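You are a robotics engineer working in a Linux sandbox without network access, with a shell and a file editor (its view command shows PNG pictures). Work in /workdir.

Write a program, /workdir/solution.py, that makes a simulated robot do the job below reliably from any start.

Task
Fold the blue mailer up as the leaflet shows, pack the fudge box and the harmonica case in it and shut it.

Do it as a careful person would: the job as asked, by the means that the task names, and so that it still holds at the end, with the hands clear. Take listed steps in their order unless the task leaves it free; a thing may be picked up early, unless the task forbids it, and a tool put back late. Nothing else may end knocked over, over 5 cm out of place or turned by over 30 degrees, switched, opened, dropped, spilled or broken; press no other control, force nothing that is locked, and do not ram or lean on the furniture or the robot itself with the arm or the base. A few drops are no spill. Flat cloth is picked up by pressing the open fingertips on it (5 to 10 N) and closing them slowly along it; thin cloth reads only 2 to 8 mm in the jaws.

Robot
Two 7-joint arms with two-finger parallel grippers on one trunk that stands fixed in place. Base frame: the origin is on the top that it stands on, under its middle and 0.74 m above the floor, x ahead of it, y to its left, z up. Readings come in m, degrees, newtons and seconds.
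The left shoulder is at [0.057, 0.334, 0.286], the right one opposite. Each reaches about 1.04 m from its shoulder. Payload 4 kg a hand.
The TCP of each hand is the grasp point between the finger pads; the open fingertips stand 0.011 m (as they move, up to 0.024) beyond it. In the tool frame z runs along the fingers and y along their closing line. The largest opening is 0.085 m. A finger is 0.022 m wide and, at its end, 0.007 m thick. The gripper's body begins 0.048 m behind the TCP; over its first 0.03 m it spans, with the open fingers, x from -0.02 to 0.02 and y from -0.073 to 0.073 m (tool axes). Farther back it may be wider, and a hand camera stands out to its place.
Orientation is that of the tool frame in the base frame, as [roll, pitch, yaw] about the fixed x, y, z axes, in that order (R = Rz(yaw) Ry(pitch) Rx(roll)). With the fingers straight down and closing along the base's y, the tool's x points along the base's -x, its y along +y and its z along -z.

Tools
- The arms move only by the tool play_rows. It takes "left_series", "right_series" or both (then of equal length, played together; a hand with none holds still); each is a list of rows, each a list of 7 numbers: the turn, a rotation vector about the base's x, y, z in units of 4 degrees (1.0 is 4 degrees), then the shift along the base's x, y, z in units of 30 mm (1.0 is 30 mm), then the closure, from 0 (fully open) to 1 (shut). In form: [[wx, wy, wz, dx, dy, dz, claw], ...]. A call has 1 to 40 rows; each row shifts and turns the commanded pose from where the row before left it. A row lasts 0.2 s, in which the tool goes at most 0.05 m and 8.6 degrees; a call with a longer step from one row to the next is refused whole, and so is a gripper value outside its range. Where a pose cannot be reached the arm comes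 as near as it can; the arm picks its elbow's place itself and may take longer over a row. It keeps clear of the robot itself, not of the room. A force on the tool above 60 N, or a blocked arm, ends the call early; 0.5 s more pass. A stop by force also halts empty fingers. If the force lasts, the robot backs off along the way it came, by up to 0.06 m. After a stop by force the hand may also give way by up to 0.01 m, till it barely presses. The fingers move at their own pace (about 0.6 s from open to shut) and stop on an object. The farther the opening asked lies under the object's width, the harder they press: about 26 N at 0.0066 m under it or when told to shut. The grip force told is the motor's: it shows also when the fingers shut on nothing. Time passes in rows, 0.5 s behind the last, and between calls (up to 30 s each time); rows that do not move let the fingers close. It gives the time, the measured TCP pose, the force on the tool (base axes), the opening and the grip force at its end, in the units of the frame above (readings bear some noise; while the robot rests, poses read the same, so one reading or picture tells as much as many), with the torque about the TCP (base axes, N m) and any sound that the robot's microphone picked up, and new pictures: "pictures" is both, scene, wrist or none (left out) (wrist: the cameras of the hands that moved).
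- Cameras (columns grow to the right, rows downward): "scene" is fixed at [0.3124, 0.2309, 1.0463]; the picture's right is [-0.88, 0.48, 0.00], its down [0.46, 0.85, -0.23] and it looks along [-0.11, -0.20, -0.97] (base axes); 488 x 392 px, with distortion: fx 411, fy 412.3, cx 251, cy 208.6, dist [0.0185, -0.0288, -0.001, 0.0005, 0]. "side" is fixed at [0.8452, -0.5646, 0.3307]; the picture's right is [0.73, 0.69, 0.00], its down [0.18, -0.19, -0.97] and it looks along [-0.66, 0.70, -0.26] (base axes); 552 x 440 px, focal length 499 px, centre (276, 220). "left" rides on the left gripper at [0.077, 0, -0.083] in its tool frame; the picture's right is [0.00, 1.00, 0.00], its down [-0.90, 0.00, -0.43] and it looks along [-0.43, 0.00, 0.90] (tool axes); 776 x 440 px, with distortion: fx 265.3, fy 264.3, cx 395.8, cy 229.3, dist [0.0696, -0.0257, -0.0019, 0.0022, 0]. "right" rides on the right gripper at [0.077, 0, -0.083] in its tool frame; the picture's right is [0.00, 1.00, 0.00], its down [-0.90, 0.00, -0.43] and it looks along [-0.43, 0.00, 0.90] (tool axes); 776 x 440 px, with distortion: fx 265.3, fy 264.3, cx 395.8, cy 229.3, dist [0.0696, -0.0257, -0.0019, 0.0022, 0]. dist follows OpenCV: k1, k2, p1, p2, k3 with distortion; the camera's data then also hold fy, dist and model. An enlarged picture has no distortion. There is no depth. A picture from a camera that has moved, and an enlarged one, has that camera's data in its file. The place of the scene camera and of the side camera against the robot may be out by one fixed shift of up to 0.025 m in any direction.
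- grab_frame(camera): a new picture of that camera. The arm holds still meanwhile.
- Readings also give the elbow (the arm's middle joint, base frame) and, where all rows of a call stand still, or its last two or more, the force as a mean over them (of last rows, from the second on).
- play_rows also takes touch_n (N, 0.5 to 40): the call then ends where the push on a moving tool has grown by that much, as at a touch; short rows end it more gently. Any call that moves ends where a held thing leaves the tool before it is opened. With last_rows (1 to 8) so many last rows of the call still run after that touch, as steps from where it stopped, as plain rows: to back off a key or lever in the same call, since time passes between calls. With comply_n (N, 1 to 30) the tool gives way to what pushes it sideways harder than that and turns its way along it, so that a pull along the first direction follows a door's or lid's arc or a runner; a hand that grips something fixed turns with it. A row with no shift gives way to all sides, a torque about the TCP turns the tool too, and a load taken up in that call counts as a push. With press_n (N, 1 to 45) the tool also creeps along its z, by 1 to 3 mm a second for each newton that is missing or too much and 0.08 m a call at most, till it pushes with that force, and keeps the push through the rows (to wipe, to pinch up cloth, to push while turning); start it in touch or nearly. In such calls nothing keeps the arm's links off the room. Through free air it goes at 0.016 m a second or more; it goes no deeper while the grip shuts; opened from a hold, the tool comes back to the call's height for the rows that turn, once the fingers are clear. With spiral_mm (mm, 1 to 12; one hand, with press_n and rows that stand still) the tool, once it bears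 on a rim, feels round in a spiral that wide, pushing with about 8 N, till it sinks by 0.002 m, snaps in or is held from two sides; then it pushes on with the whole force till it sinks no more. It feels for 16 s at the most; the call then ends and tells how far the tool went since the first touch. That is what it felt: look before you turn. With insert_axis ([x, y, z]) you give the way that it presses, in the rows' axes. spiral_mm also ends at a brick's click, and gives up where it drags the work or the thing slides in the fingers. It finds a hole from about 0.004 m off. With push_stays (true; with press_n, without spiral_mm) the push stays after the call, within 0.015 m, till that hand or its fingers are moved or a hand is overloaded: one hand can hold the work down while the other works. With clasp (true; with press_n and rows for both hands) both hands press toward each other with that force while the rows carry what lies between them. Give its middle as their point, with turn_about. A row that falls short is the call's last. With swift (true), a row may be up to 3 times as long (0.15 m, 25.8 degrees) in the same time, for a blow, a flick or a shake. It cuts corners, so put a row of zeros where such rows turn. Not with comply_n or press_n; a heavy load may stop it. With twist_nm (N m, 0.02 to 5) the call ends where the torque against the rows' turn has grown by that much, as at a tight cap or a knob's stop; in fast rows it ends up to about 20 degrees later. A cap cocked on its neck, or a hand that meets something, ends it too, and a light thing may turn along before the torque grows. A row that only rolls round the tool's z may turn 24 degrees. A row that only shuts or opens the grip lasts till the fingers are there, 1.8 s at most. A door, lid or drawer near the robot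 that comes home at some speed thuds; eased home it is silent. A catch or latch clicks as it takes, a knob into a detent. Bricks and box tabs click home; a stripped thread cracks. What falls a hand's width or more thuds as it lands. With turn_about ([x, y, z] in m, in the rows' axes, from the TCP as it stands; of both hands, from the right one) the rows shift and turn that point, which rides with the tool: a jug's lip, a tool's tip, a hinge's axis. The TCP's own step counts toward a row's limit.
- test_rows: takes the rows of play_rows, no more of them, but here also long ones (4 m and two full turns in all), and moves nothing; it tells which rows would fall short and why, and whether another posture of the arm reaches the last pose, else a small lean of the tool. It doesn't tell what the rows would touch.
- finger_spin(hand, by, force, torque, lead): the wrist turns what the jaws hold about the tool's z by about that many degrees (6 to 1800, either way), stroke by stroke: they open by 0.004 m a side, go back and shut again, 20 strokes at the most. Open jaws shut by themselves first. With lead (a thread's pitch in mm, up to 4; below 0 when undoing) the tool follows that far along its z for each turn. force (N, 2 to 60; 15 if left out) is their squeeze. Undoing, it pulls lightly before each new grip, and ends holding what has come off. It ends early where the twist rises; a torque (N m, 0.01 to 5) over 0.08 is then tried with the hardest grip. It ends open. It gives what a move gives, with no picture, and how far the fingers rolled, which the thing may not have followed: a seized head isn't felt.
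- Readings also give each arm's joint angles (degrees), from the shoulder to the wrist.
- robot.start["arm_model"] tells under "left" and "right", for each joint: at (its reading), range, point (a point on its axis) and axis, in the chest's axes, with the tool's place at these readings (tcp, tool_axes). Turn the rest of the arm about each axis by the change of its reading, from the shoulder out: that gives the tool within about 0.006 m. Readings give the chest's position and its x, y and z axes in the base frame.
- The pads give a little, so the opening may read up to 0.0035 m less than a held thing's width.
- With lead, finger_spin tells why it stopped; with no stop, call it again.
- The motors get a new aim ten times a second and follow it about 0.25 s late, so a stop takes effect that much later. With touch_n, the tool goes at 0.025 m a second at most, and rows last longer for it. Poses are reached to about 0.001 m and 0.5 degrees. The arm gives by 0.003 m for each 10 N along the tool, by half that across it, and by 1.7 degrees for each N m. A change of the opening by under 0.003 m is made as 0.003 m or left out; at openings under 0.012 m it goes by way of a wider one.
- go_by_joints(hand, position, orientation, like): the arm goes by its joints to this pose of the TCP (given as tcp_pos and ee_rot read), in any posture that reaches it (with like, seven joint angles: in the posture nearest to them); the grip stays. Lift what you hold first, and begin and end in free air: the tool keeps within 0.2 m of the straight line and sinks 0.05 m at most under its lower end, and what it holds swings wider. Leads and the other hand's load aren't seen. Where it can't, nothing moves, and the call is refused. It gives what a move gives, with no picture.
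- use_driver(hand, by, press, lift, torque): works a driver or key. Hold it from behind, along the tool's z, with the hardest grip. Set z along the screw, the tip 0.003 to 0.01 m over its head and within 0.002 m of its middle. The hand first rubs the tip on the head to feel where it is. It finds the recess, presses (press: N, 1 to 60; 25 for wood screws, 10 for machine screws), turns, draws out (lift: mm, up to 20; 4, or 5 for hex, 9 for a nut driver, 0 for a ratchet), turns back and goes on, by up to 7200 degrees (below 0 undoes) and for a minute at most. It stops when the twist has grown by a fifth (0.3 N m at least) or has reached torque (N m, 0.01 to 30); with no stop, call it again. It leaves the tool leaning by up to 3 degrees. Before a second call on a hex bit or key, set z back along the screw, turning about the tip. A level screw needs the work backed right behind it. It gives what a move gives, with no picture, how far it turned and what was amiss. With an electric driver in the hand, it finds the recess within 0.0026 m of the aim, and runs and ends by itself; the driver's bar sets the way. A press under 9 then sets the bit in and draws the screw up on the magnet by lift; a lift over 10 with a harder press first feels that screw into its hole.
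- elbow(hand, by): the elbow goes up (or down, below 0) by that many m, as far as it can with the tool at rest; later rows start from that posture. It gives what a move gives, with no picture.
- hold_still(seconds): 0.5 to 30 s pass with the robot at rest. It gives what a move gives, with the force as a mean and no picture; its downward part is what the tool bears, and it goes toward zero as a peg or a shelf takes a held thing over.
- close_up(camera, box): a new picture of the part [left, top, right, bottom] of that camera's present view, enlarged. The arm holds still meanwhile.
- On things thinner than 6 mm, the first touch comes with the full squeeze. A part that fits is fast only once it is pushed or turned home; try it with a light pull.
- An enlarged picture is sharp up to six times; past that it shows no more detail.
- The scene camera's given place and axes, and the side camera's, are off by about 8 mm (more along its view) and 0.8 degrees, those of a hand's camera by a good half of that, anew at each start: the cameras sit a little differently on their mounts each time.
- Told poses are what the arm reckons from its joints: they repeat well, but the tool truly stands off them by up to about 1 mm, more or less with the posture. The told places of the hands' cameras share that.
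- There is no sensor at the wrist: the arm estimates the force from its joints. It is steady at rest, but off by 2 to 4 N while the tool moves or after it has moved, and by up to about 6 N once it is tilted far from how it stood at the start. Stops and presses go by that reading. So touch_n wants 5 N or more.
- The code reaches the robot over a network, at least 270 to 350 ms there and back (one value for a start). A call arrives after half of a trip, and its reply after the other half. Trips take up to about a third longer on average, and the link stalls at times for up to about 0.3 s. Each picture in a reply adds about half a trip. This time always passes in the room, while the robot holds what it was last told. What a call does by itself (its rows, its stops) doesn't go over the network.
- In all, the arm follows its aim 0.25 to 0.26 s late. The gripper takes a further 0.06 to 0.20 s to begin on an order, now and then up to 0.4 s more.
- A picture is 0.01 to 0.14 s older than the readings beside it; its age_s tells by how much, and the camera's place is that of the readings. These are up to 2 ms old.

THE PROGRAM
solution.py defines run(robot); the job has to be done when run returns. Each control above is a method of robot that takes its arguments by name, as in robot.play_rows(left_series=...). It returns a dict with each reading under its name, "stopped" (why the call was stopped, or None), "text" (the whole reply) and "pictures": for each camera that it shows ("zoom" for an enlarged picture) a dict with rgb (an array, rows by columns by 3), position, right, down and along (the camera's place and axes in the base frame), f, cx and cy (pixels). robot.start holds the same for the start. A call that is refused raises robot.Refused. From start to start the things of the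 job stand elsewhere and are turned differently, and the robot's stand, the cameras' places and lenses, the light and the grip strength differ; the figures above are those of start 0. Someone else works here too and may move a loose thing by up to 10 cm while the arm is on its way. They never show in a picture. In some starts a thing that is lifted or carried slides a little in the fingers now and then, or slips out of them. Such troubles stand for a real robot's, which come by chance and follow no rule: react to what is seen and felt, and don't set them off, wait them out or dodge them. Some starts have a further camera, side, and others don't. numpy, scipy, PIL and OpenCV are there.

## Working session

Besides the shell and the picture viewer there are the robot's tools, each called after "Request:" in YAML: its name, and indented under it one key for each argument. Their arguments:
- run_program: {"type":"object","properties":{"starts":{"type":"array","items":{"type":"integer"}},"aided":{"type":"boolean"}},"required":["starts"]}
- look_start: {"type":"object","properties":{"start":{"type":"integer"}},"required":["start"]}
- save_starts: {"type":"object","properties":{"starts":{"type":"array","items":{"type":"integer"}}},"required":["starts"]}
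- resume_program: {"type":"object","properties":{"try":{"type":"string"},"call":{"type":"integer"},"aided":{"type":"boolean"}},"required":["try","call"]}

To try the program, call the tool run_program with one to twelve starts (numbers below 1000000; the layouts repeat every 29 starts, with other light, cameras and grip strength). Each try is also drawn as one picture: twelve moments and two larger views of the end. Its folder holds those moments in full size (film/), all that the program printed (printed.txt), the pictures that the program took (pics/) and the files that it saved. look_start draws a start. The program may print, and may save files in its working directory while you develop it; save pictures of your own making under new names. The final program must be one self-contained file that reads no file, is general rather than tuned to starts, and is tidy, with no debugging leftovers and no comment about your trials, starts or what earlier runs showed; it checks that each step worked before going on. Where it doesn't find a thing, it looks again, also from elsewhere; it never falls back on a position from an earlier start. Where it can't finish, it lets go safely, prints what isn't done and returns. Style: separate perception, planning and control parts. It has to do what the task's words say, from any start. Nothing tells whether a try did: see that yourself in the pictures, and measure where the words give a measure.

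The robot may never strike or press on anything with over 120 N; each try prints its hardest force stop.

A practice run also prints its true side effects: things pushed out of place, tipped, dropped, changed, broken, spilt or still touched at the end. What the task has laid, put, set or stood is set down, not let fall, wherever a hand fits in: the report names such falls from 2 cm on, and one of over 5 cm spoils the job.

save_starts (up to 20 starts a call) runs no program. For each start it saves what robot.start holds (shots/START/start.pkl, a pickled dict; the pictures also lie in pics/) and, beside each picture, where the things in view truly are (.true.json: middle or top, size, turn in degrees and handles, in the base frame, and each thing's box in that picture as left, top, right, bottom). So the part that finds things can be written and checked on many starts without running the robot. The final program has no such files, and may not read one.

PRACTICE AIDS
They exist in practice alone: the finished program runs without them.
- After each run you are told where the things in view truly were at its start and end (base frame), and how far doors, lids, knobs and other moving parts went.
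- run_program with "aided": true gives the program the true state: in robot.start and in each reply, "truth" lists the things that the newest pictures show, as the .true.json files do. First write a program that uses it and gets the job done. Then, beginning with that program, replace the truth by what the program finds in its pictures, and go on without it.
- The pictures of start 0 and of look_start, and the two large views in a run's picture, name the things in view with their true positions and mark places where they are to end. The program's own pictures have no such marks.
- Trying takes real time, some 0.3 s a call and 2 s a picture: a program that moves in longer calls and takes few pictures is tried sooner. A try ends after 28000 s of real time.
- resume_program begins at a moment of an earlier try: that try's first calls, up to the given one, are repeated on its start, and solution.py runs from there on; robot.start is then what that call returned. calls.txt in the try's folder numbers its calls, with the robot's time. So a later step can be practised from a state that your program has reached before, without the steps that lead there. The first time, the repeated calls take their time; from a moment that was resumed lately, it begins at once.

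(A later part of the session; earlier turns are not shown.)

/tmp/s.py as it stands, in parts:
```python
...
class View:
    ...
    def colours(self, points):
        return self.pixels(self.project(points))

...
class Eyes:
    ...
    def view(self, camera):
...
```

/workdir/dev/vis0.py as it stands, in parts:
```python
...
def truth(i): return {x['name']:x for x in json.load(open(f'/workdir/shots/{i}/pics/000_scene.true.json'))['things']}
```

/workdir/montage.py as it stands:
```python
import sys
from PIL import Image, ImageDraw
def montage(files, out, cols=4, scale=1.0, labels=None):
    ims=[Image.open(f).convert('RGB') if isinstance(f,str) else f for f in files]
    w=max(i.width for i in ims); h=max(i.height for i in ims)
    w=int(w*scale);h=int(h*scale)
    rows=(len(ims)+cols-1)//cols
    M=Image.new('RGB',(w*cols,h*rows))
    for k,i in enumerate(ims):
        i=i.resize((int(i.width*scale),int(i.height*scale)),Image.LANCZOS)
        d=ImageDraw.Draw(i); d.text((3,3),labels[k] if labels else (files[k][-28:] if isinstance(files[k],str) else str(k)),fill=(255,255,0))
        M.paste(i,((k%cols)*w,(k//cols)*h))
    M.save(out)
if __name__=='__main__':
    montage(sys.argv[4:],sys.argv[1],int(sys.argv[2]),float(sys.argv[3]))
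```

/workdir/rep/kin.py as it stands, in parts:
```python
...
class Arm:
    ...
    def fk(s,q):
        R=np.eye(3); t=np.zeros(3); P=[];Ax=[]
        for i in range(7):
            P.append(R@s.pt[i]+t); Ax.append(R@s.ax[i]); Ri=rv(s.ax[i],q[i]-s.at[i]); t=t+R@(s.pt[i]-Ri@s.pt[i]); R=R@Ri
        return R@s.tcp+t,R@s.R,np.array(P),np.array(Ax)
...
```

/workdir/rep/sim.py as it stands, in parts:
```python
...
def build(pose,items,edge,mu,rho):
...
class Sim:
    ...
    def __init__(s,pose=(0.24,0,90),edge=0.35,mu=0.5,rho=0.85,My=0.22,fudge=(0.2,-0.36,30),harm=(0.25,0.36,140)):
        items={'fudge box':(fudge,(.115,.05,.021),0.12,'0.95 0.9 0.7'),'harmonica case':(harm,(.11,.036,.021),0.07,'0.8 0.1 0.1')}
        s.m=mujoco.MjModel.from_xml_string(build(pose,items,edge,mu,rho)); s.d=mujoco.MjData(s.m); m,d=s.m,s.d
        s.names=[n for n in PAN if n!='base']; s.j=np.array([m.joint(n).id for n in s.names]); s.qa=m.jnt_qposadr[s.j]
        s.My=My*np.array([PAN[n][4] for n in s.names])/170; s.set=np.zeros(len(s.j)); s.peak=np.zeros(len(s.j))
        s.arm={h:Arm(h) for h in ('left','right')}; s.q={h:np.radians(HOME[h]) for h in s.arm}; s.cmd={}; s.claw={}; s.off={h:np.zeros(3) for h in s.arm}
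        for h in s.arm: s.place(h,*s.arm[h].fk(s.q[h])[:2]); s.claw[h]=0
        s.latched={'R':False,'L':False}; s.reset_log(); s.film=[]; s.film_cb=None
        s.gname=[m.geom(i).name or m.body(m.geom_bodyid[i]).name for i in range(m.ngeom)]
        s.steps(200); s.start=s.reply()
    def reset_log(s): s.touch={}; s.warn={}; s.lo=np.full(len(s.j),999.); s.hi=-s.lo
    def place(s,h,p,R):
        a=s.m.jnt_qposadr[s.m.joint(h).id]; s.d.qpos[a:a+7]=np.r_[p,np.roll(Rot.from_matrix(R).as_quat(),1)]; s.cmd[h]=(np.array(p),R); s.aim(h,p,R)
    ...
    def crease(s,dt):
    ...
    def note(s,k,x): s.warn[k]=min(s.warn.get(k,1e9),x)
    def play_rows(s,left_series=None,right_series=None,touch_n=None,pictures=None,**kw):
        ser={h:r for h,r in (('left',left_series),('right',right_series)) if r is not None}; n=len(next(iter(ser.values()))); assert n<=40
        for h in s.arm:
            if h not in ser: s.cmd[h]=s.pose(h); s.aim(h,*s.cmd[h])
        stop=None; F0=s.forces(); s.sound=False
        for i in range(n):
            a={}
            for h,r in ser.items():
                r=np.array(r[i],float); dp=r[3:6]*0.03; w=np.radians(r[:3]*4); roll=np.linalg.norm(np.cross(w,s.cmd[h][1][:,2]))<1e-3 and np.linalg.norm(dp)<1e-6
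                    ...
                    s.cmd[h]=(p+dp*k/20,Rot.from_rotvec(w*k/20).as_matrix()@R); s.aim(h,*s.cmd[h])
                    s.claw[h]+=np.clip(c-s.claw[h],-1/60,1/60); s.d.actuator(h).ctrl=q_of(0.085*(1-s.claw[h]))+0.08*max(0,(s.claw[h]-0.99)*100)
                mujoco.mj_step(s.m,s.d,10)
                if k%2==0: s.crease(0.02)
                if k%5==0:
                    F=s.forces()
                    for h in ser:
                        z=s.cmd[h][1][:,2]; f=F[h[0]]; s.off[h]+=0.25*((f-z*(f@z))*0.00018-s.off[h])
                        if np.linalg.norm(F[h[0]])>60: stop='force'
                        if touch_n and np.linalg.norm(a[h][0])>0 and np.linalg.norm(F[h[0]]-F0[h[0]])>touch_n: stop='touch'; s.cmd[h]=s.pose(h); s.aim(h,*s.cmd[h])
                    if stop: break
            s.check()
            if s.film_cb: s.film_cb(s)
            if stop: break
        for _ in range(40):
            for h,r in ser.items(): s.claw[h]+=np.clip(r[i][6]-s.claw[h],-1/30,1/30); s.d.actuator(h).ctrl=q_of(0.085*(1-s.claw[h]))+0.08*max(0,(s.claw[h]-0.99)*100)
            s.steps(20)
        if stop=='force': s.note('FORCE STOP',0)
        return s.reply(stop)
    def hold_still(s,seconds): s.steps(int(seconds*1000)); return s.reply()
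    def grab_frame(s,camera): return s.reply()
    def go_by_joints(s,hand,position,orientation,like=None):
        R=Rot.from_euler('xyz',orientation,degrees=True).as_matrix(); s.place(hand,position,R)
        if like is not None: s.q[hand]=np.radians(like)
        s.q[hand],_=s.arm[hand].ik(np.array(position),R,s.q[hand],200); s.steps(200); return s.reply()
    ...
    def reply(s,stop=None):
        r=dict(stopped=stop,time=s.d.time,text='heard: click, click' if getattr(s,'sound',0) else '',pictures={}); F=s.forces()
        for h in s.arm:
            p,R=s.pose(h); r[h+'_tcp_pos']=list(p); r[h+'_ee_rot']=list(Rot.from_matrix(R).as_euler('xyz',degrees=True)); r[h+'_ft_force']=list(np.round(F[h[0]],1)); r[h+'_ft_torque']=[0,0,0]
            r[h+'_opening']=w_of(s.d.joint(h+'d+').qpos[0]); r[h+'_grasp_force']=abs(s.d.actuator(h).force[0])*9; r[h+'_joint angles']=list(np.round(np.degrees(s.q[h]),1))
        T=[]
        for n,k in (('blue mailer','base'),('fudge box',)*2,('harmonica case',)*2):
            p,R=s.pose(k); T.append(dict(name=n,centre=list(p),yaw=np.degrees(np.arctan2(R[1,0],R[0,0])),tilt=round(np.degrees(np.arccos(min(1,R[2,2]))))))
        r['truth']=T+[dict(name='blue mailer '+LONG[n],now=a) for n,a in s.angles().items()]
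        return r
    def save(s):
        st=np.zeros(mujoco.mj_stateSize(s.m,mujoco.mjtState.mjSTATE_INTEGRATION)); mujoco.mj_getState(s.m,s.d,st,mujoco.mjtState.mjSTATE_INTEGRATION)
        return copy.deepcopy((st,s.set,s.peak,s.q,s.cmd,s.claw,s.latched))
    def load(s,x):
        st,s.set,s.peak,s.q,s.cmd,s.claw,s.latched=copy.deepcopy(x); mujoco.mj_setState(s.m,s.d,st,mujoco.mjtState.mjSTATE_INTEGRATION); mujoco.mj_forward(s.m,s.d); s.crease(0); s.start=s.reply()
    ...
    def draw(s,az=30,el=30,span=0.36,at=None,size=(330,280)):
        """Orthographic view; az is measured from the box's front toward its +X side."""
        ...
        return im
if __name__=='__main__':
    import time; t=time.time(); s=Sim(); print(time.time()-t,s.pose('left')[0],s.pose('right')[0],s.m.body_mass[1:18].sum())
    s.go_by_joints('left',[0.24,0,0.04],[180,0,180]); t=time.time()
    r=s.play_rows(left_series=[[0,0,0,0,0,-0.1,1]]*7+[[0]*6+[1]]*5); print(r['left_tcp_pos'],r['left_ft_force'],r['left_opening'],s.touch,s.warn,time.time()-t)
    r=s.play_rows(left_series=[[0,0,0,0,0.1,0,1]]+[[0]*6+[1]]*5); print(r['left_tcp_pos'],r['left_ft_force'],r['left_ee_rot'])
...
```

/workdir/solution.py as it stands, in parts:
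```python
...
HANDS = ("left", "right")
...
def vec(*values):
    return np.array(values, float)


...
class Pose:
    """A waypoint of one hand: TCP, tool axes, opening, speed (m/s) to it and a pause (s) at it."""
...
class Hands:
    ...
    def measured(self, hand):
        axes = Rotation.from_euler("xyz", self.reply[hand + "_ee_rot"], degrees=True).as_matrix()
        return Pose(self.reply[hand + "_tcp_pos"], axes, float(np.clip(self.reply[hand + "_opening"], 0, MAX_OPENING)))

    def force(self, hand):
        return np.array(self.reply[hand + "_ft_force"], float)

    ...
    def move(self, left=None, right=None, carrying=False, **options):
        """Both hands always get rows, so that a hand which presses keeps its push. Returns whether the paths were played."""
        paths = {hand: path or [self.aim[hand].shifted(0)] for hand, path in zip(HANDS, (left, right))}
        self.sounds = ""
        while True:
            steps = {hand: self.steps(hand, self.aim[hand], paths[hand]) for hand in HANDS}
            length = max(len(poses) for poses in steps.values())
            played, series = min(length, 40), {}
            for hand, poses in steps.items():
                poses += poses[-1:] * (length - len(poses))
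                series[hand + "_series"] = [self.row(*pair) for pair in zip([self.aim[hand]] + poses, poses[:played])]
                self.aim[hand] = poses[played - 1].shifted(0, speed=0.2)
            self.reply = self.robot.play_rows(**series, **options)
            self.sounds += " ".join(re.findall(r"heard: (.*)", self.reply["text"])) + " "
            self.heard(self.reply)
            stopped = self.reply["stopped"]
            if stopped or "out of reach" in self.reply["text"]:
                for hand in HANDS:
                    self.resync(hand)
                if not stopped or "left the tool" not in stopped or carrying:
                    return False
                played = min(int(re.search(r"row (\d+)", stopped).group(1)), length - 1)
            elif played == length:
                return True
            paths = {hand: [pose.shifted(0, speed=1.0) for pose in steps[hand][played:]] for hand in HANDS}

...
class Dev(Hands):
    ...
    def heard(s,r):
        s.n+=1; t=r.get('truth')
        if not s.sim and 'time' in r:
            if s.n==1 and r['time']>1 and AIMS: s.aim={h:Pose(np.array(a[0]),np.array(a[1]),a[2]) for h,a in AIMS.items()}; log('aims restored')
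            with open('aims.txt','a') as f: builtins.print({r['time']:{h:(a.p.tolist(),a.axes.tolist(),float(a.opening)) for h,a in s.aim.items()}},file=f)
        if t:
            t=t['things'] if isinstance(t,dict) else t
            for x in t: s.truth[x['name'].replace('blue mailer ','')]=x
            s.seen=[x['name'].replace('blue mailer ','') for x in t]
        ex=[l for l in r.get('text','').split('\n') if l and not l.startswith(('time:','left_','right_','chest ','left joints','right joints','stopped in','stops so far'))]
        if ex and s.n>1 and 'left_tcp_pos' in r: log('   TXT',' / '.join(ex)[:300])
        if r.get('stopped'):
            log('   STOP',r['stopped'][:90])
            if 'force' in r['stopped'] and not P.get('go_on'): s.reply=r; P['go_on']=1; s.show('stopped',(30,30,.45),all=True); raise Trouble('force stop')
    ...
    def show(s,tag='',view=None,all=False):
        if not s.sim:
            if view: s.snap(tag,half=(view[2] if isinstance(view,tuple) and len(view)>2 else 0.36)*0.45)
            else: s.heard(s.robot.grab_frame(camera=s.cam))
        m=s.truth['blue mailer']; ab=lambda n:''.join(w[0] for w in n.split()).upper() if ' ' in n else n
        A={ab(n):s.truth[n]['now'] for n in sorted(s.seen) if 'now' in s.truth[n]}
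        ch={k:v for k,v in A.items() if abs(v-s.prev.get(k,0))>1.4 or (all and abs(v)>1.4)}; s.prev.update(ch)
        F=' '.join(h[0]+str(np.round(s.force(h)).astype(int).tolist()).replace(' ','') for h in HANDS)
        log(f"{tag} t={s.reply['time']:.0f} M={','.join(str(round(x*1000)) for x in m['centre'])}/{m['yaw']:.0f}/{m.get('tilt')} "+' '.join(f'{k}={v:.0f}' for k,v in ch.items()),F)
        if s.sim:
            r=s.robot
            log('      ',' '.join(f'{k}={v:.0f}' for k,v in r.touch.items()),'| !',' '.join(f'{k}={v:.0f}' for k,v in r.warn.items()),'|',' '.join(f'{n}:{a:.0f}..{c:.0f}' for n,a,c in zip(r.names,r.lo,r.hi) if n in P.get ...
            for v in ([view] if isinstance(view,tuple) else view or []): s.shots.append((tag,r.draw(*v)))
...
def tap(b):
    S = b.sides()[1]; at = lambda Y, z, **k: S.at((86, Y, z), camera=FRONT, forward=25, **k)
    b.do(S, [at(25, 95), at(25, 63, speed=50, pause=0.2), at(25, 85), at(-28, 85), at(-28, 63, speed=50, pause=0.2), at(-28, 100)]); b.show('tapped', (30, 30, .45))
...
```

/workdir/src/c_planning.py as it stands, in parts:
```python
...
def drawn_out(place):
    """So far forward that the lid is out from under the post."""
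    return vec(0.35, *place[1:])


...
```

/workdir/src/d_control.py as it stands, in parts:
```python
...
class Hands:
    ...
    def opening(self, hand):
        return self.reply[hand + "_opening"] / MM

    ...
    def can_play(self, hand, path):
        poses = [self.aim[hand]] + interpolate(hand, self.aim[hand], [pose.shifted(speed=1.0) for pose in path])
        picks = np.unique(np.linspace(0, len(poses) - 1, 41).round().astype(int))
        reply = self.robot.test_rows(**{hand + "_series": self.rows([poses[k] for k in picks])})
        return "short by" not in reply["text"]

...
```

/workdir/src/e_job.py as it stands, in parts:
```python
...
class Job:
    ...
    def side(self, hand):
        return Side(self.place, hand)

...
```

```bash
cd /workdir && cat > dev/harness.py <<'E'


# ---- development harness
import builtins, pickle, time as _time
P = globals().get('P', {}); STATE = globals().get('STATE')
np.set_printoptions(precision=3, suppress=True, linewidth=200)
def log(*a):
    with open('log.txt', 'a') as f: builtins.print(*a, file=f)
def print(*a): log('PRINT', *a)
ab = lambda n: ''.join(w[0] for w in n.split()).upper() if ' ' in n else n
class Tap:
    """Wraps the robot: counts calls, keeps the truth and the odd texts."""
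    def __init__(s, robot): s.r = robot; s.start = robot.start; s.Refused = robot.Refused; s.truth = {}; s.fresh = set(); s.n = 0; s.prev = {}; s.t = 0; s.note('start', robot.start)
    def note(s, name, r):
        t = r.get('truth'); s.t = r.get('time', s.t)
        if t:
            t = t['things'] if isinstance(t, dict) else t
            s.fresh = {x['name'].replace('blue mailer ', '') for x in t}
            for x in t: s.truth[x['name'].replace('blue mailer ', '')] = x
        ex = [l for l in r.get('text', '').split('\n') if l and not l.startswith(('time:', 'left_', 'right_', 'chest ', 'left joints', 'right joints', 'stops so far', 'truth'))]
        if ex and name in ('play_rows', 'go_by_joints', 'test_rows') and not (len(ex) == 1 and 'left the tool' in ex[0] and not s.job.carrier): log(f'   #{s.n} {name}:', ' / '.join(ex)[:P.get('txt', 260)])
    def __getattr__(s, name):
        def call(**kw):
            r = getattr(s.r, name)(**kw); s.n += 1; s.note(name, r); return r
        return call
    def pose(s, name):
        m = s.truth.get(name); return None if m is None else vec(m['centre'][0], m['centre'][1], m['yaw'])
    def state(s, all=False):
        m = s.truth.get('blue mailer')
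        if not m: return ''
        A = {ab(n): s.truth[n]['now'] for n in sorted(s.fresh) if 'now' in s.truth[n]}
        ch = {k: v for k, v in A.items() if abs(v - s.prev.get(k, 0)) > 2.4 or (all and abs(v) > 1.4)}; s.prev.update(ch)
        return f"M={','.join(str(round(x * 1000)) for x in m['centre'])}/{m['yaw']:.0f}/{m.get('tilt')} " + ' '.join(f'{k}={v:.0f}' for k, v in ch.items())
fmt = lambda p: 'None' if p is None else f'({p[0] * 1000:.1f},{p[1] * 1000:.1f},{p[2]:.1f})'
def err(tap, name, p, period=360):
    t = tap.pose(name)
    if t is None or p is None or name not in tap.fresh: return ''
    d = p - t; d[2] = (d[2] + period / 2) % period - period / 2; return ' err' + fmt(d)
_fit, _find, _stray, _search_top = fit_place, find_item, stray_blue, search_top
class DevJob(Job):
    def __init__(s, robot):
        s.sim = type(robot).__name__ == 'Sim'; s.tap = tap = Tap(robot); tap.job = s; s.carrier = None; s.shots = []; s.k = 0; s.tag = ''
        if 'left_tcp_pos' not in tap.start: tap.start = tap.hold_still(seconds=0.5)
        Job.__init__(s, tap); G = globals(); view, move = s.eyes.view, s.hands.move
        def logged_move(left=(), right=(), **kw):
            try: return move(left, right, **kw)
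            finally:
                H = s.hands; who = ('L' if left else '') + ('R' if right else '')
                if s.sim or P.get('moves', 1) and (min([p.p[2] for p in list(left) + list(right)]) < 0.15):
                    log(f"  #{tap.n} t={tap.t:.0f} {who}", ' '.join(h[0] + str(np.round(H.force(h)).astype(int).tolist()).replace(' ', '') + f'w{H.opening(h):.1f}' for h in HANDS), tap.state() if s.sim or P.get('live') else '')
                if s.sim:
                    r = robot; T = {k: v for k, v in r.touch.items() if P.get('pads') or 'pad' not in k}
                    if T or r.warn: log('        ', ' '.join(f'{k}={v:.0f}' for k, v in T.items()), '| !', ' '.join(f'{k}={v:.0f}' for k, v in r.warn.items()))
                    r.reset_log()
        s.hands.move = logged_move
        if s.sim:
            class V:
                def blue_share(v, p): return 0
            s.eyes.view = lambda cam: V()
            G.update(fit_place=lambda *a: (tap.pose('blue mailer') + P.get('bias', 0), 1), search_blank=lambda v: tap.pose('blue mailer'), table_edge=lambda v: robot.edge,
                     find_item=lambda v, item, *a: tap.pose(item.name), stray_blue=lambda *a: 0, box_edges=lambda *a: None)
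            return
        def saved_view(cam):
            v = view(cam); s.k += 1; v.k = s.k
            pic = dict(v.picture); pic['rgb'] = cv2.imencode('.png', np.asarray(pic['rgb']))[1].tobytes()
            pickle.dump(dict(cam=cam, pic=pic, mount=v.mount.copy(), mask=np.packbits(np.isnan(v.rgb[..., 0])), truth=dict(tap.truth), place=s.place, tag=s.tag,
                             poses={h: vars(s.hands.measured(h)) for h in HANDS}), open(f'view{s.k:03d}.pkl', 'wb'))
            log(f'  #{tap.n} view{s.k} {cam}', tap.state()); return v
        s.eyes.view = saved_view
        def fit(sights, place, *a):
            p, share = _fit(sights, place, *a); log(f'     fit {fmt(p)} share {share:.2f}' + err(tap, 'blue mailer', p))
            if P.get('true_box') and s.tag[:4] in ('turn', 'pack', 'shut', 'push') and 'ears' not in s.tag: return tap.pose('blue mailer'), 1
            return p, share
        def top(view, item, z, centre, radius, yaws, step):
            p, c = _search_top(view, item, z, centre, radius, yaws, step)
            if step < 0.002: s.cands.append(f'v{view.k}:{c:.2f}' + (fmt(p) if c > 0.1 else ''))
            return p, c
        def find(views, item, *a):
            s.cands = []; p = _find(views, item, *a); log(f'     {item.name[:5]} {fmt(p)}' + err(tap, item.name, p, 180), *s.cands); return p
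        def stray(view, place):
            x = _stray(view, place); log(f'     stray {x:.3f}'); return 0 if P.get('lenient') else x
        G.update(fit_place=fit, find_item=find, stray_blue=stray, search_top=top)
    def require_bare(s, view, points, what):
        if not s.sim:
            x = view.blue_share(points); log(f'     bare {what}: blue {x:.2f} seen {np.isfinite(view.colours(points)[..., 0]).mean():.2f}')
            if not P.get('lenient'): Job.require_bare(s, view, points, what)
    def take_stock(s):
        try: Job.take_stock(s)
        finally: log('     edge', s.edge, 'mounts', {h: (s.eyes.mounts[h] * 1000).round(1).tolist() for h in HANDS}, 'q', [np.round(s.hands.reply[h + '_joint angles']).astype(int).tolist() for h in HANDS])
    def dump(s):
        pose = lambda p: (p.p.tolist(), p.axes.tolist(), float(p.opening), float(p.speed), float(p.pause))
        return dict(t=s.tap.t, n=s.tap.n, place=None if s.place is None else s.place.tolist(), edge=s.edge, items={i.name: p.tolist() for i, p in s.items.items()}, mounts={c: m.tolist() for c, m in s.eyes.mounts.items()},
                    aim={h: pose(p) for h, p in s.hands.aim.items()}, holds={h: (getattr(f, '__name__', None), [pose(p) for p in path]) for h, (f, path) in s.holds.items()}, prev=s.tap.prev)
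    def restore(s, d):
        pose = lambda a: Pose(np.array(a[0]), np.array(a[1]), *a[2:])
        s.place = None if d['place'] is None else np.array(d['place']); s.edge = d['edge']; s.items = {i: np.array(d['items'][i.name]) for i in ITEMS if i.name in d['items']}
        for c, m in d['mounts'].items(): s.eyes.mounts[c][:] = m
        s.hands.aim = {h: pose(a) for h, a in d['aim'].items()}; s.holds = {h: (globals().get(f), [pose(a) for a in path]) for h, (f, path) in d['holds'].items()}; s.tap.prev = d['prev']; s.tap.n = d['n']
    def steps(s):
        steps = Job.steps(s); a, b = P.get('from', 0), P.get('to', 99); s.names = [n for n, _ in steps]
        return steps[a:b + 1]
    def attempt(s, name, step):
        k = s.names.index(name); s.tag = name; log(f'== {k} {name} #{s.tap.n} t={s.tap.t:.0f}')
        if not s.sim:
            with open('states.txt', 'a') as f: builtins.print({k: s.dump()}, file=f)
        ok = Job.attempt(s, name, step, P.get('tries', 4))
        if s.sim: s.shots.append((name, s.tap.r.draw(*P.get('view', (50, 30, .7))))); s.saver(k + 1)
        return ok
def run(robot):
    job = DevJob(robot)
    if STATE: job.restore(STATE)
    try: job.run()
    except Exception:
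        import traceback; log(traceback.format_exc())
    log('== end', f'#{job.tap.n} t={job.tap.t:.0f}', job.tap.state(True), {i.name: (job.tap.truth.get(i.name) or {}).get('centre') for i in ITEMS})
E
cat > rep/go2.py <<'E'
"""python3 go2.py [from=k] [to=k] [name=x] [layout=n] [p_key=v] [simkey=v]: runs the job on the replica; states are saved as st/NAME_k.pkl."""
import sys,os,glob,pickle,time,json
sys.path[:0]=['/workdir/rep','/workdir']; os.chdir('/workdir/rep'); os.makedirs('st',exist_ok=True)
from sim import Sim
from montage import montage
from PIL import Image
kw=dict(a.split('=',1) for a in sys.argv[1:]); name=kw.pop('name','a'); load=kw.pop('load',name); cols=int(kw.pop('cols',4))
P={k[2:]:eval(v) for k,v in kw.items() if k.startswith('p_')}; P.setdefault('tries',1)
for k in ('from','to'):
    if k in kw: P[k]=int(kw.pop(k))
args={}
if 'layout' in kw:
    n=int(kw.pop('layout')); T={}
    for f in glob.glob(f'/workdir/shots/{n}/pics/000_*.true.json'): T.update({x['name']:x for x in json.load(open(f))['things']})
    g=lambda k:(*T[k]['centre'][:2],T[k]['yaw']); args=dict(pose=g('blue mailer'),fudge=g('fudge box'),harm=g('harmonica case'),edge=0.235 if n==21 else 0.30 if n in (4,6,11,13,15,16) else 0.36)
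args.update({k:eval(v) for k,v in kw.items() if not k.startswith('p_')})
s=Sim(**args); st=pickle.load(open(f'st/{load}_{P["from"]}.pkl','rb')) if P.get('from') else None
if st: s.load(st[0])
g={'P':P}; exec(compile(''.join(open(f).read() for f in sorted(glob.glob('/workdir/src/[a-e]*.py'))+['/workdir/dev/harness.py']),'prog','exec'),g)
g['log']=print; t=time.time(); job=g['DevJob'](s)
job.saver=lambda k: pickle.dump((s.save(),job.dump()),open(f'st/{name}_{k}.pkl','wb'))
if st: job.restore(st[1])
try: job.run()
finally:
    if job.shots: montage([Image.fromarray(i) for _,i in job.shots],'/workdir/v/a.png',cols,1.0,[t for t,_ in job.shots])
print('wall %.0fs'%(time.time()-t))
E
python3 - <<'E'
s=open('/workdir/rep/sim.py').read()
s=s.replace("        s.m=mujoco.MjModel","        s.edge=edge; s.m=mujoco.MjModel")
s=s.replace("stop='force'","stop=f'stopped in row {i+1} ({h} hand): the force on the tool passed its limit'").replace("stop='touch';","stop=f'stopped in row {i+1} ({h} hand): changed by as much as was asked';")
s=s.replace("        if stop=='force': s.note('FORCE STOP',0)","        if stop:\n            for h in s.arm: s.cmd[h]=s.pose(h); s.aim(h,*s.cmd[h])")
s=s.replace("    def grab_frame(s,camera)","    def test_rows(s,**kw): return dict(text='')\n    def grab_frame(s,camera)")
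s=s.replace("r[h+'_ft_torque']=[0,0,0]","r[h+'_elbow']=list(s.arm[h].fk(s.q[h])[2][3])")
open('/workdir/rep/sim.py','w').write(s)
E
cat > build.sh <<'E'
#!/bin/bash
# build.sh "P-dict" [RUNFOLDER STEP]: builds solution.py with the harness; prints the call to resume from
cd /workdir; cat src/[a-e]*.py > solution.py
echo "P = ${1:-dict()}" >> solution.py
if [ -n "$2" ]; then python3 - $2 $3 <<'G'
import sys
from numpy import *
import numpy as np
S={}
for l in open(f'runs/{sys.argv[1]}/states.txt'): S.update(eval(l))
k=int(sys.argv[2]); open('solution.py','a').write(f"P['from'] = {k}\nSTATE = {S[k]!r}\n")
L=[l.split() for l in open(f'runs/{sys.argv[1]}/calls.txt')]
print('n',S[k]['n'],'t',S[k]['t'],[l for l in L if abs(float(l[1])-S[k]['t'])<1.5])
G
fi
cat dev/harness.py >> solution.py
python3 -m py_compile solution.py && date
E
chmod +x build.sh; timeout 570 python3 rep/go2.py layout=12 to=6 2>&1 | cut -c1-200
```

```text
== 0 laying the blank ready #0 t=0
  #3 t=2 LR l[0,0,0]w85.0 r[0,0,0]w85.0 M=217,-21,2/88/0 
  #4 t=5 LR l[0,0,0]w85.0 r[0,0,0]w85.0 M=217,-21,2/88/0 
     edge 0.36 mounts {'left': [0.0, 0.0, 0.0, 0.0, 0.0, 0.0], 'right': [0.0, 0.0, 0.0, 0.0, 0.0, 0.0]} q [[38, -3, -3, 121, 0, 62, 49], [-7, -3, -45, 120, -2, 63, 53]]
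  #5 t=8 LR l[0,0,0]w85.0 r[0,0,0]w85.0 M=217,-21,2/88/0 
  #6 t=14 L l[0,0,0]w85.0 r[0,0,0]w85.0 M=262,5,1/91/0 
  #7 t=16 LR l[0,0,0]w85.0 r[0,0,0]w85.0 M=262,5,1/91/0 
  #8 t=18 LR l[0,0,0]w85.0 r[0,0,0]w85.0 M=262,5,1/91/0 
  #9 t=24 R l[0,0,0]w85.0 r[0,0,0]w85.0 M=265,7,1/91/0 
  #10 t=27 LR l[0,0,0]w85.0 r[0,0,0]w85.0 M=265,7,1/91/0 
== 1 lifting the front wall #10 t=27
  #11 t=29 LR l[0,0,0]w85.0 r[0,0,0]w85.0 M=265,7,1/91/0 
  #12 t=36 R l[0,0,0]w85.0 r[-2,0,30]w85.8 M=265,6,2/91/0 
  #14 t=54 L l[0,0,0]w-0.0 r[-2,0,28]w87.3 M=265,6,2/91/0 FW=67
          | ! hand-hand=15
  #15 t=56 L l[0,0,0]w85.0 r[-2,0,28]w87.3 M=265,6,2/91/0 
== 2 creasing the back wall #15 t=56
  #16 t=61 L l[-3,0,-1]w2.8 r[-1,0,27]w87.2 M=265,6,2/91/0 FW=82
  #17 t=62 R l[-1,0,1]w2.8 r[0,0,0]w85.0 M=265,6,2/91/0 
          | ! hand-hand=18
  #18 t=63 LR l[1,0,0]w2.9 r[0,0,0]w-0.0 M=270,9,2/90/0 
  #19 t=65 R l[2,0,1]w2.8 r[-2,-1,32]w-0.0 M=270,9,2/90/0 
          | ! hand-post=18
  #21 t=76 L l[2,-5,3]w2.8 r[-1,0,33]w-0.0 M=247,9,46/90/55 BW=55 FW=35
         r:plug>FW=5 | ! hand-post=18
  #22 t=80 R l[0,0,0]w2.9 r[0,0,0]w-0.0 M=247,10,46/90/55 
  #23 t=84 L l[0,0,2]w2.8 r[0,0,0]w-0.0 M=270,10,2/90/0 BW=47 FW=79
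  #24 t=89 R l[-1,-1,2]w2.8 r[2,0,35]w-0.0 M=269,10,2/90/0 BW=41
  #25 t=91 L l[0,0,0]w50.0 r[0,0,35]w-0.0 M=269,10,2/90/0 FW=31
  #26 t=93 L l[0,0,0]w85.0 r[0,0,34]w-0.0 M=269,10,2/90/0 
== 3 standing the back wall up #26 t=93
  #29 t=118 L l[0,0,0]w-0.0 r[0,0,41]w-0.0 M=278,9,2/88/0 BW=74
          | ! left wrist-pole=25 hand-post=18
  #30 t=120 L l[0,0,0]w85.0 r[-1,0,33]w-0.0 M=278,9,2/88/0 BW=70
== 4 standing the front wall up #30 t=120
  #31 t=122 R l[0,0,0]w85.0 r[0,0,0]w85.0 M=278,9,2/88/0 FW=28
  #32 t=125 R l[0,0,0]w85.0 r[1,0,33]w60.7 M=278,9,2/88/0 
  #34 t=141 L l[0,0,0]w-0.0 r[-1,0,32]w62.1 M=273,9,2/89/0 FW=82
  #35 t=144 L l[0,0,0]w85.0 r[-1,0,32]w62.1 M=273,9,2/89/0 
== 5 turning in the left ears #35 t=144
  #36 t=145 L l[0,0,0]w85.0 r[-1,0,35]w62.1 M=273,9,2/89/0 
  #41 t=183 L l[0,0,0]w-0.0 r[0,0,32]w62.1 M=274,8,2/89/0 FW=67 RBE=88 RFE=85
         l:heel+>RBE=16 r:plug>LLW=1 | ! left j4=2
  #42 t=185 L l[0,0,0]w85.0 r[0,-1,34]w62.1 M=274,8,2/89/0 
== 6 turning in the right ears #42 t=185
  #43 t=189 L l[2,0,32]w60.7 r[0,0,33]w61.8 M=274,8,2/89/0 
  #44 t=192 R l[1,0,33]w61.4 r[0,0,0]w85.0 M=273,9,2/89/0 
  #45 t=195 R l[1,0,32]w61.8 r[0,0,0]w85.0 M=273,9,2/89/0 
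  #50 t=233 R l[0,1,32]w62.0 r[0,0,0]w-0.0 M=271,10,2/89/0 FW=76 LBE=86 LFE=69
         r:link->LFE=1 r:heel->LBE=13 r:knuckle->LFE=2 r:heel->LFE=0 | ! right j4=4
  #51 t=235 R l[0,1,33]w62.0 r[0,0,0]w85.0 M=271,10,2/89/0 BW=68
wall 69s
```

```bash
cd /workdir && python3 - <<'E'
s=open('src/c_planning.py').read()
s=s.replace("    return vec(0.35, *place[1:])","    return vec(0.34, *place[1:])")
open('src/c_planning.py','w').write(s)
E
timeout 570 python3 rep/go2.py layout=12 from=7 2>&1 | cut -c1-220
```

```text
== 7 rolling in the left side wall #51 t=235
  #53 t=248 R l[1,0,24]w62.0 r[5,0,25]w2.7 M=272,9,2/89/0 BW=85 FW=66 LBE=90
         r:link+>LFE=2 r:heel+>LBE=8 r:heel->LBE=7 r:heel+>LFE=2 r:knuckle+>LFE=1 | ! 
  #54 t=250 L l[0,0,0]w85.0 r[4,0,30]w2.6 M=272,9,2/89/0 LFE=66
         r:link+>LFE=1 | ! 
  #55 t=253 L l[0,0,0]w85.0 r[3,0,29]w2.7 M=272,9,2/89/0 
         r:link+>LFE=1 | ! 
  #57 t=269 L l[0,-11,0]w2.5 r[1,0,29]w2.7 M=271,9,2/89/0 RIW=74 ROW=6 RWT=10
         r:link+>LFE=1 r:heel+>LFE=1 | ! 
  #59 t=284 L l[-2,-2,46]w67.9 r[-2,-1,15]w2.6 M=269,10,1/90/0 FW=71 LFE=63 RBE=128 RFE=104 RIW=79 ROW=95
         r:heel+>LFE=5 r:link+>LFE=1 l:link+>RIW=3 l:heel+>RIW=1 | ! 
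PRINT Trouble in rolling in the left side wall: stopped in row 24 (left hand): the force on the tool passed its limit
  #60 t=287 L l[0,0,0]w85.0 r[-1,0,1]w2.5 M=269,9,2/90/0 RBE=89 RFE=86 RIW=41 ROW=50 RWT=1
         r:link+>LFE=1 r:heel+>LFE=1 | ! 
  #61 t=289 L l[0,0,0]w85.0 r[0,0,0]w2.5 M=269,9,2/90/0 
         r:link+>LFE=0 r:heel+>LFE=1 | ! 
  #62 t=293 R l[0,0,0]w85.0 r[0,0,0]w27.5 M=272,1,2/88/0 BW=78 LBE=86 LFE=69
         r:link+>LFE=1 r:heel+>LFE=1 | ! 
  #63 t=295 R l[0,0,0]w85.0 r[0,0,0]w85.0 M=272,1,2/88/0 
PRINT Not done: rolling in the left side wall, rolling in the right side wall, turning in the left lid wing, turning in the right lid wing, creasing the tuck, packing the fudge box, packing the harmonica case, shutting t
wall 20s
```

```bash
cd /workdir && python3 - <<'E'
s=open('rep/go2.py').read()
s=s.replace("cols=int(kw.pop('cols',4))","cols=int(kw.pop('cols',4)); erect=kw.pop('erect',None)")
s=s.replace("if P.get('from') else None","if P.get('from') and not erect else None")
s=s.replace("try: job.run()","""if erect:
    import numpy as np
    for n in s.names:
        if n[1:] in ('FE', 'BE', 'OW', 'WT', 'IW') or n in ('FW', 'BW', 'lid'):
            i = s.names.index(n); a = -12 if n=='lid' else 88 if len(n) == 2 else 90; s.d.qpos[s.qa[i]] = np.radians(a); s.set[i] = a - 3; s.peak[i] = 145 if a>0 else 30
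    s.latched = {'R': True, 'L': True}; s.crease(0); s.steps(1000); job.tap.hold_still(seconds=0.1); job.take_stock(); job.hands.move(*([g['waiting'](job.side(h))] for h in g['HANDS']))
try: job.run()""")
open('rep/go2.py','w').write(s)
E
timeout 570 python3 rep/go2.py layout=12 "pose=(0.27,0.01,90)" edge=0.30 erect=1 from=9 name=e 2>&1 | cut -c1-220
```

```text
  #4 t=3 LR l[0,0,0]w85.0 r[0,0,0]w85.0 M=270,10,2/90/0 BW=87 FW=89 LBE=90 LFE=90 LIW=90 LOW=90 LWT=90 lid=-15 RBE=90 RFE=90 RIW=90 ROW=90 RWT=90
  #5 t=6 LR l[0,0,0]w85.0 r[0,0,0]w85.0 M=270,10,2/90/0 
     edge 0.3 mounts {'left': [0.0, 0.0, 0.0, 0.0, 0.0, 0.0], 'right': [0.0, 0.0, 0.0, 0.0, 0.0, 0.0]} q [[38, -3, -3, 121, 0, 62, 49], [-7, -3, -45, 120, -2, 63, 53]]
  #6 t=9 LR l[0,0,0]w85.0 r[0,0,0]w85.0 M=270,10,2/90/0 
== 9 turning in the left lid wing #6 t=9
  #7 t=10 LR l[0,0,0]w85.0 r[0,0,0]w85.0 M=270,10,2/90/0 
  #8 t=13 R l[0,0,0]w85.0 r[4,0,17]w9.2 M=270,10,2/90/0 
  #10 t=28 L l[0,0,0]w-0.0 r[3,-7,17]w9.2 M=269,10,2/90/0 lid=-11 RLW=92
  #11 t=30 L l[0,0,0]w85.0 r[-2,0,11]w9.2 M=269,10,2/90/0 
  #12 t=33 L l[0,0,0]w85.0 r[-2,1,11]w9.2 M=269,10,2/90/0 
== 10 turning in the right lid wing #12 t=33
  #13 t=37 L l[-1,0,11]w9.2 r[-2,1,10]w9.2 M=269,10,1/90/0 
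  #14 t=40 R l[-2,-1,9]w9.2 r[0,0,0]w85.0 M=268,10,2/90/0 
  #16 t=55 R l[-2,-2,10]w9.3 r[0,0,0]w-0.0 M=267,10,2/90/0 LLW=94 lid=-4
  #17 t=57 R l[-2,-1,11]w9.2 r[0,0,0]w85.0 M=267,10,2/90/0 
  #18 t=60 R l[4,0,18]w9.2 r[0,0,0]w85.0 M=267,10,2/90/0 
== 11 creasing the tuck #18 t=60
  #19 t=66 R l[-1,0,12]w9.2 r[0,0,-1]w2.7 M=267,10,2/90/0 
         r:heel+>tuck=5 r:heel->tuck=9 | ! 
  #21 t=79 R l[-3,5,10]w9.3 r[0,0,0]w40.0 M=267,10,2/90/0 lid=-19 tuck=60
         r:heel+>tuck=10 r:heel->tuck=17 | ! hand-hand=16
== 12 packing the fudge box #21 t=79
  #22 t=83 L l[0,0,0]w85.0 r[0,0,0]w40.0 M=267,10,2/90/0 
  #23 t=84 LR l[0,0,0]w85.0 r[0,0,0]w85.0 M=267,10,2/90/0 
  #24 t=85 L l[0,0,0]w85.0 r[0,0,0]w85.0 M=267,10,2/90/0 
  #26 t=87 R l[0,0,0]w85.0 r[0,0,0]w72.0 M=267,10,2/90/0 
  #27 t=89 R l[0,0,0]w85.0 r[0,0,0]w72.0 M=267,10,2/90/0 
  #28 t=91 R l[0,0,0]w85.0 r[0,0,0]w72.0 M=267,10,2/90/0 
          | ! right j4=4
  #29 t=93 R l[0,0,0]w85.0 r[0,0,-1]w49.9 M=267,10,2/90/0 
  #30 t=97 R l[0,0,0]w85.0 r[0,0,-1]w49.9 M=267,10,2/90/0 
  #31 t=99 R l[0,0,0]w85.0 r[0,0,-1]w49.9 M=267,10,2/90/0 
  #32 t=101 R l[0,0,0]w85.0 r[0,0,0]w72.0 M=267,10,2/90/0 
  #33 t=103 R l[0,0,0]w85.0 r[0,0,0]w72.0 M=267,10,2/90/0 
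  #34 t=104 R l[0,0,0]w85.0 r[0,0,0]w72.0 M=267,10,2/90/0 
  #35 t=106 R l[0,0,0]w85.0 r[0,0,0]w72.0 M=267,10,2/90/0 
  #36 t=108 R l[0,0,0]w85.0 r[0,0,-1]w49.9 M=267,10,2/90/0 
  #37 t=115 R l[0,0,0]w85.0 r[0,0,-1]w49.9 M=268,10,2/90/0 
  #38 t=120 R l[0,0,0]w85.0 r[0,0,0]w85.0 M=267,10,2/90/0 
         r:knuckle->lid=1 | ! 
  #39 t=122 R l[0,0,0]w85.0 r[0,0,0]w85.0 M=267,10,2/90/0 
  #40 t=124 R l[0,0,0]w85.0 r[0,0,0]w85.0 M=267,10,2/90/0 
== 13 packing the harmonica case #40 t=124
  #41 t=125 LR l[0,0,0]w85.0 r[0,0,0]w85.0 M=267,10,2/90/0 
  #42 t=127 R l[0,0,0]w85.0 r[0,0,0]w85.0 M=267,10,2/90/0 
  #44 t=128 L l[0,0,0]w58.0 r[0,0,0]w85.0 M=267,10,2/90/0 
  #45 t=130 L l[0,0,0]w58.0 r[0,0,0]w85.0 M=267,10,2/90/0 
  #46 t=132 L l[0,0,0]w58.0 r[0,0,0]w85.0 M=267,10,2/90/0 
          | ! left j4=3
  #47 t=134 L l[0,0,-1]w35.9 r[0,0,0]w85.0 M=267,10,2/90/0 
          | ! left j4=3
  #48 t=138 L l[0,0,-1]w35.9 r[0,0,0]w85.0 M=267,10,2/90/0 
          | ! left j4=3
  #49 t=139 L l[0,0,-1]w35.9 r[0,0,0]w85.0 M=267,10,2/90/0 
  #50 t=142 L l[0,0,0]w58.0 r[0,0,0]w85.0 M=267,10,2/90/0 
  #51 t=143 L l[0,0,0]w58.0 r[0,0,0]w85.0 M=267,10,2/90/0 
  #52 t=144 L l[0,0,0]w58.0 r[0,0,0]w85.0 M=267,10,2/90/0 
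          | ! left j4=4
  #53 t=146 L l[0,0,0]w58.0 r[0,0,0]w85.0 M=267,10,2/90/0 
          | ! left j4=3
  #54 t=148 L l[0,0,-1]w35.9 r[0,0,0]w85.0 M=267,10,2/90/0 
          | ! left j4=3
  #55 t=154 L l[0,0,-1]w35.9 r[0,0,0]w85.0 M=267,10,2/90/0 
          | ! left j4=3
  #56 t=160 L l[0,0,0]w85.0 r[0,0,0]w85.0 M=267,10,2/90/0 
  #57 t=162 R l[0,0,0]w85.0 r[0,0,0]w85.0 M=267,10,2/90/0 
  #58 t=164 R l[0,0,0]w85.0 r[0,0,0]w85.0 M=267,10,2/90/0 
== 14 shutting the lid #58 t=164
  #59 t=165 LR l[0,0,0]w85.0 r[0,0,0]w85.0 M=267,10,2/90/0 
  #60 t=168 L l[2,2,22]w-0.0 r[0,0,0]w85.0 M=267,10,2/90/0 
  #63 t=192 R l[0,0,8]w-0.0 r[0,0,0]w85.0 M=276,4,2/98/0 lid=94 tuck=83
  #64 t=195 L l[0,0,0]w85.0 r[0,0,0]w85.0 M=276,4,2/98/0 
  #66 t=199 LR l[0,0,0]w85.0 r[0,0,0]w85.0 M=276,4,2/98/0 
== 15 pushing the box back from the table's edge #66 t=199
  #67 t=206 LR l[0,0,0]w85.0 r[0,0,0]w85.0 M=239,-1,2/98/0 
  #68 t=208 LR l[0,0,0]w85.0 r[0,0,0]w85.0 M=239,-1,2/98/0 
wall 54s
```

```bash
cd /workdir && ./build.sh "dict(to=2,tries=1,lenient=1,txt=500)"
```

```text
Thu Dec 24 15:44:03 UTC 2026
```

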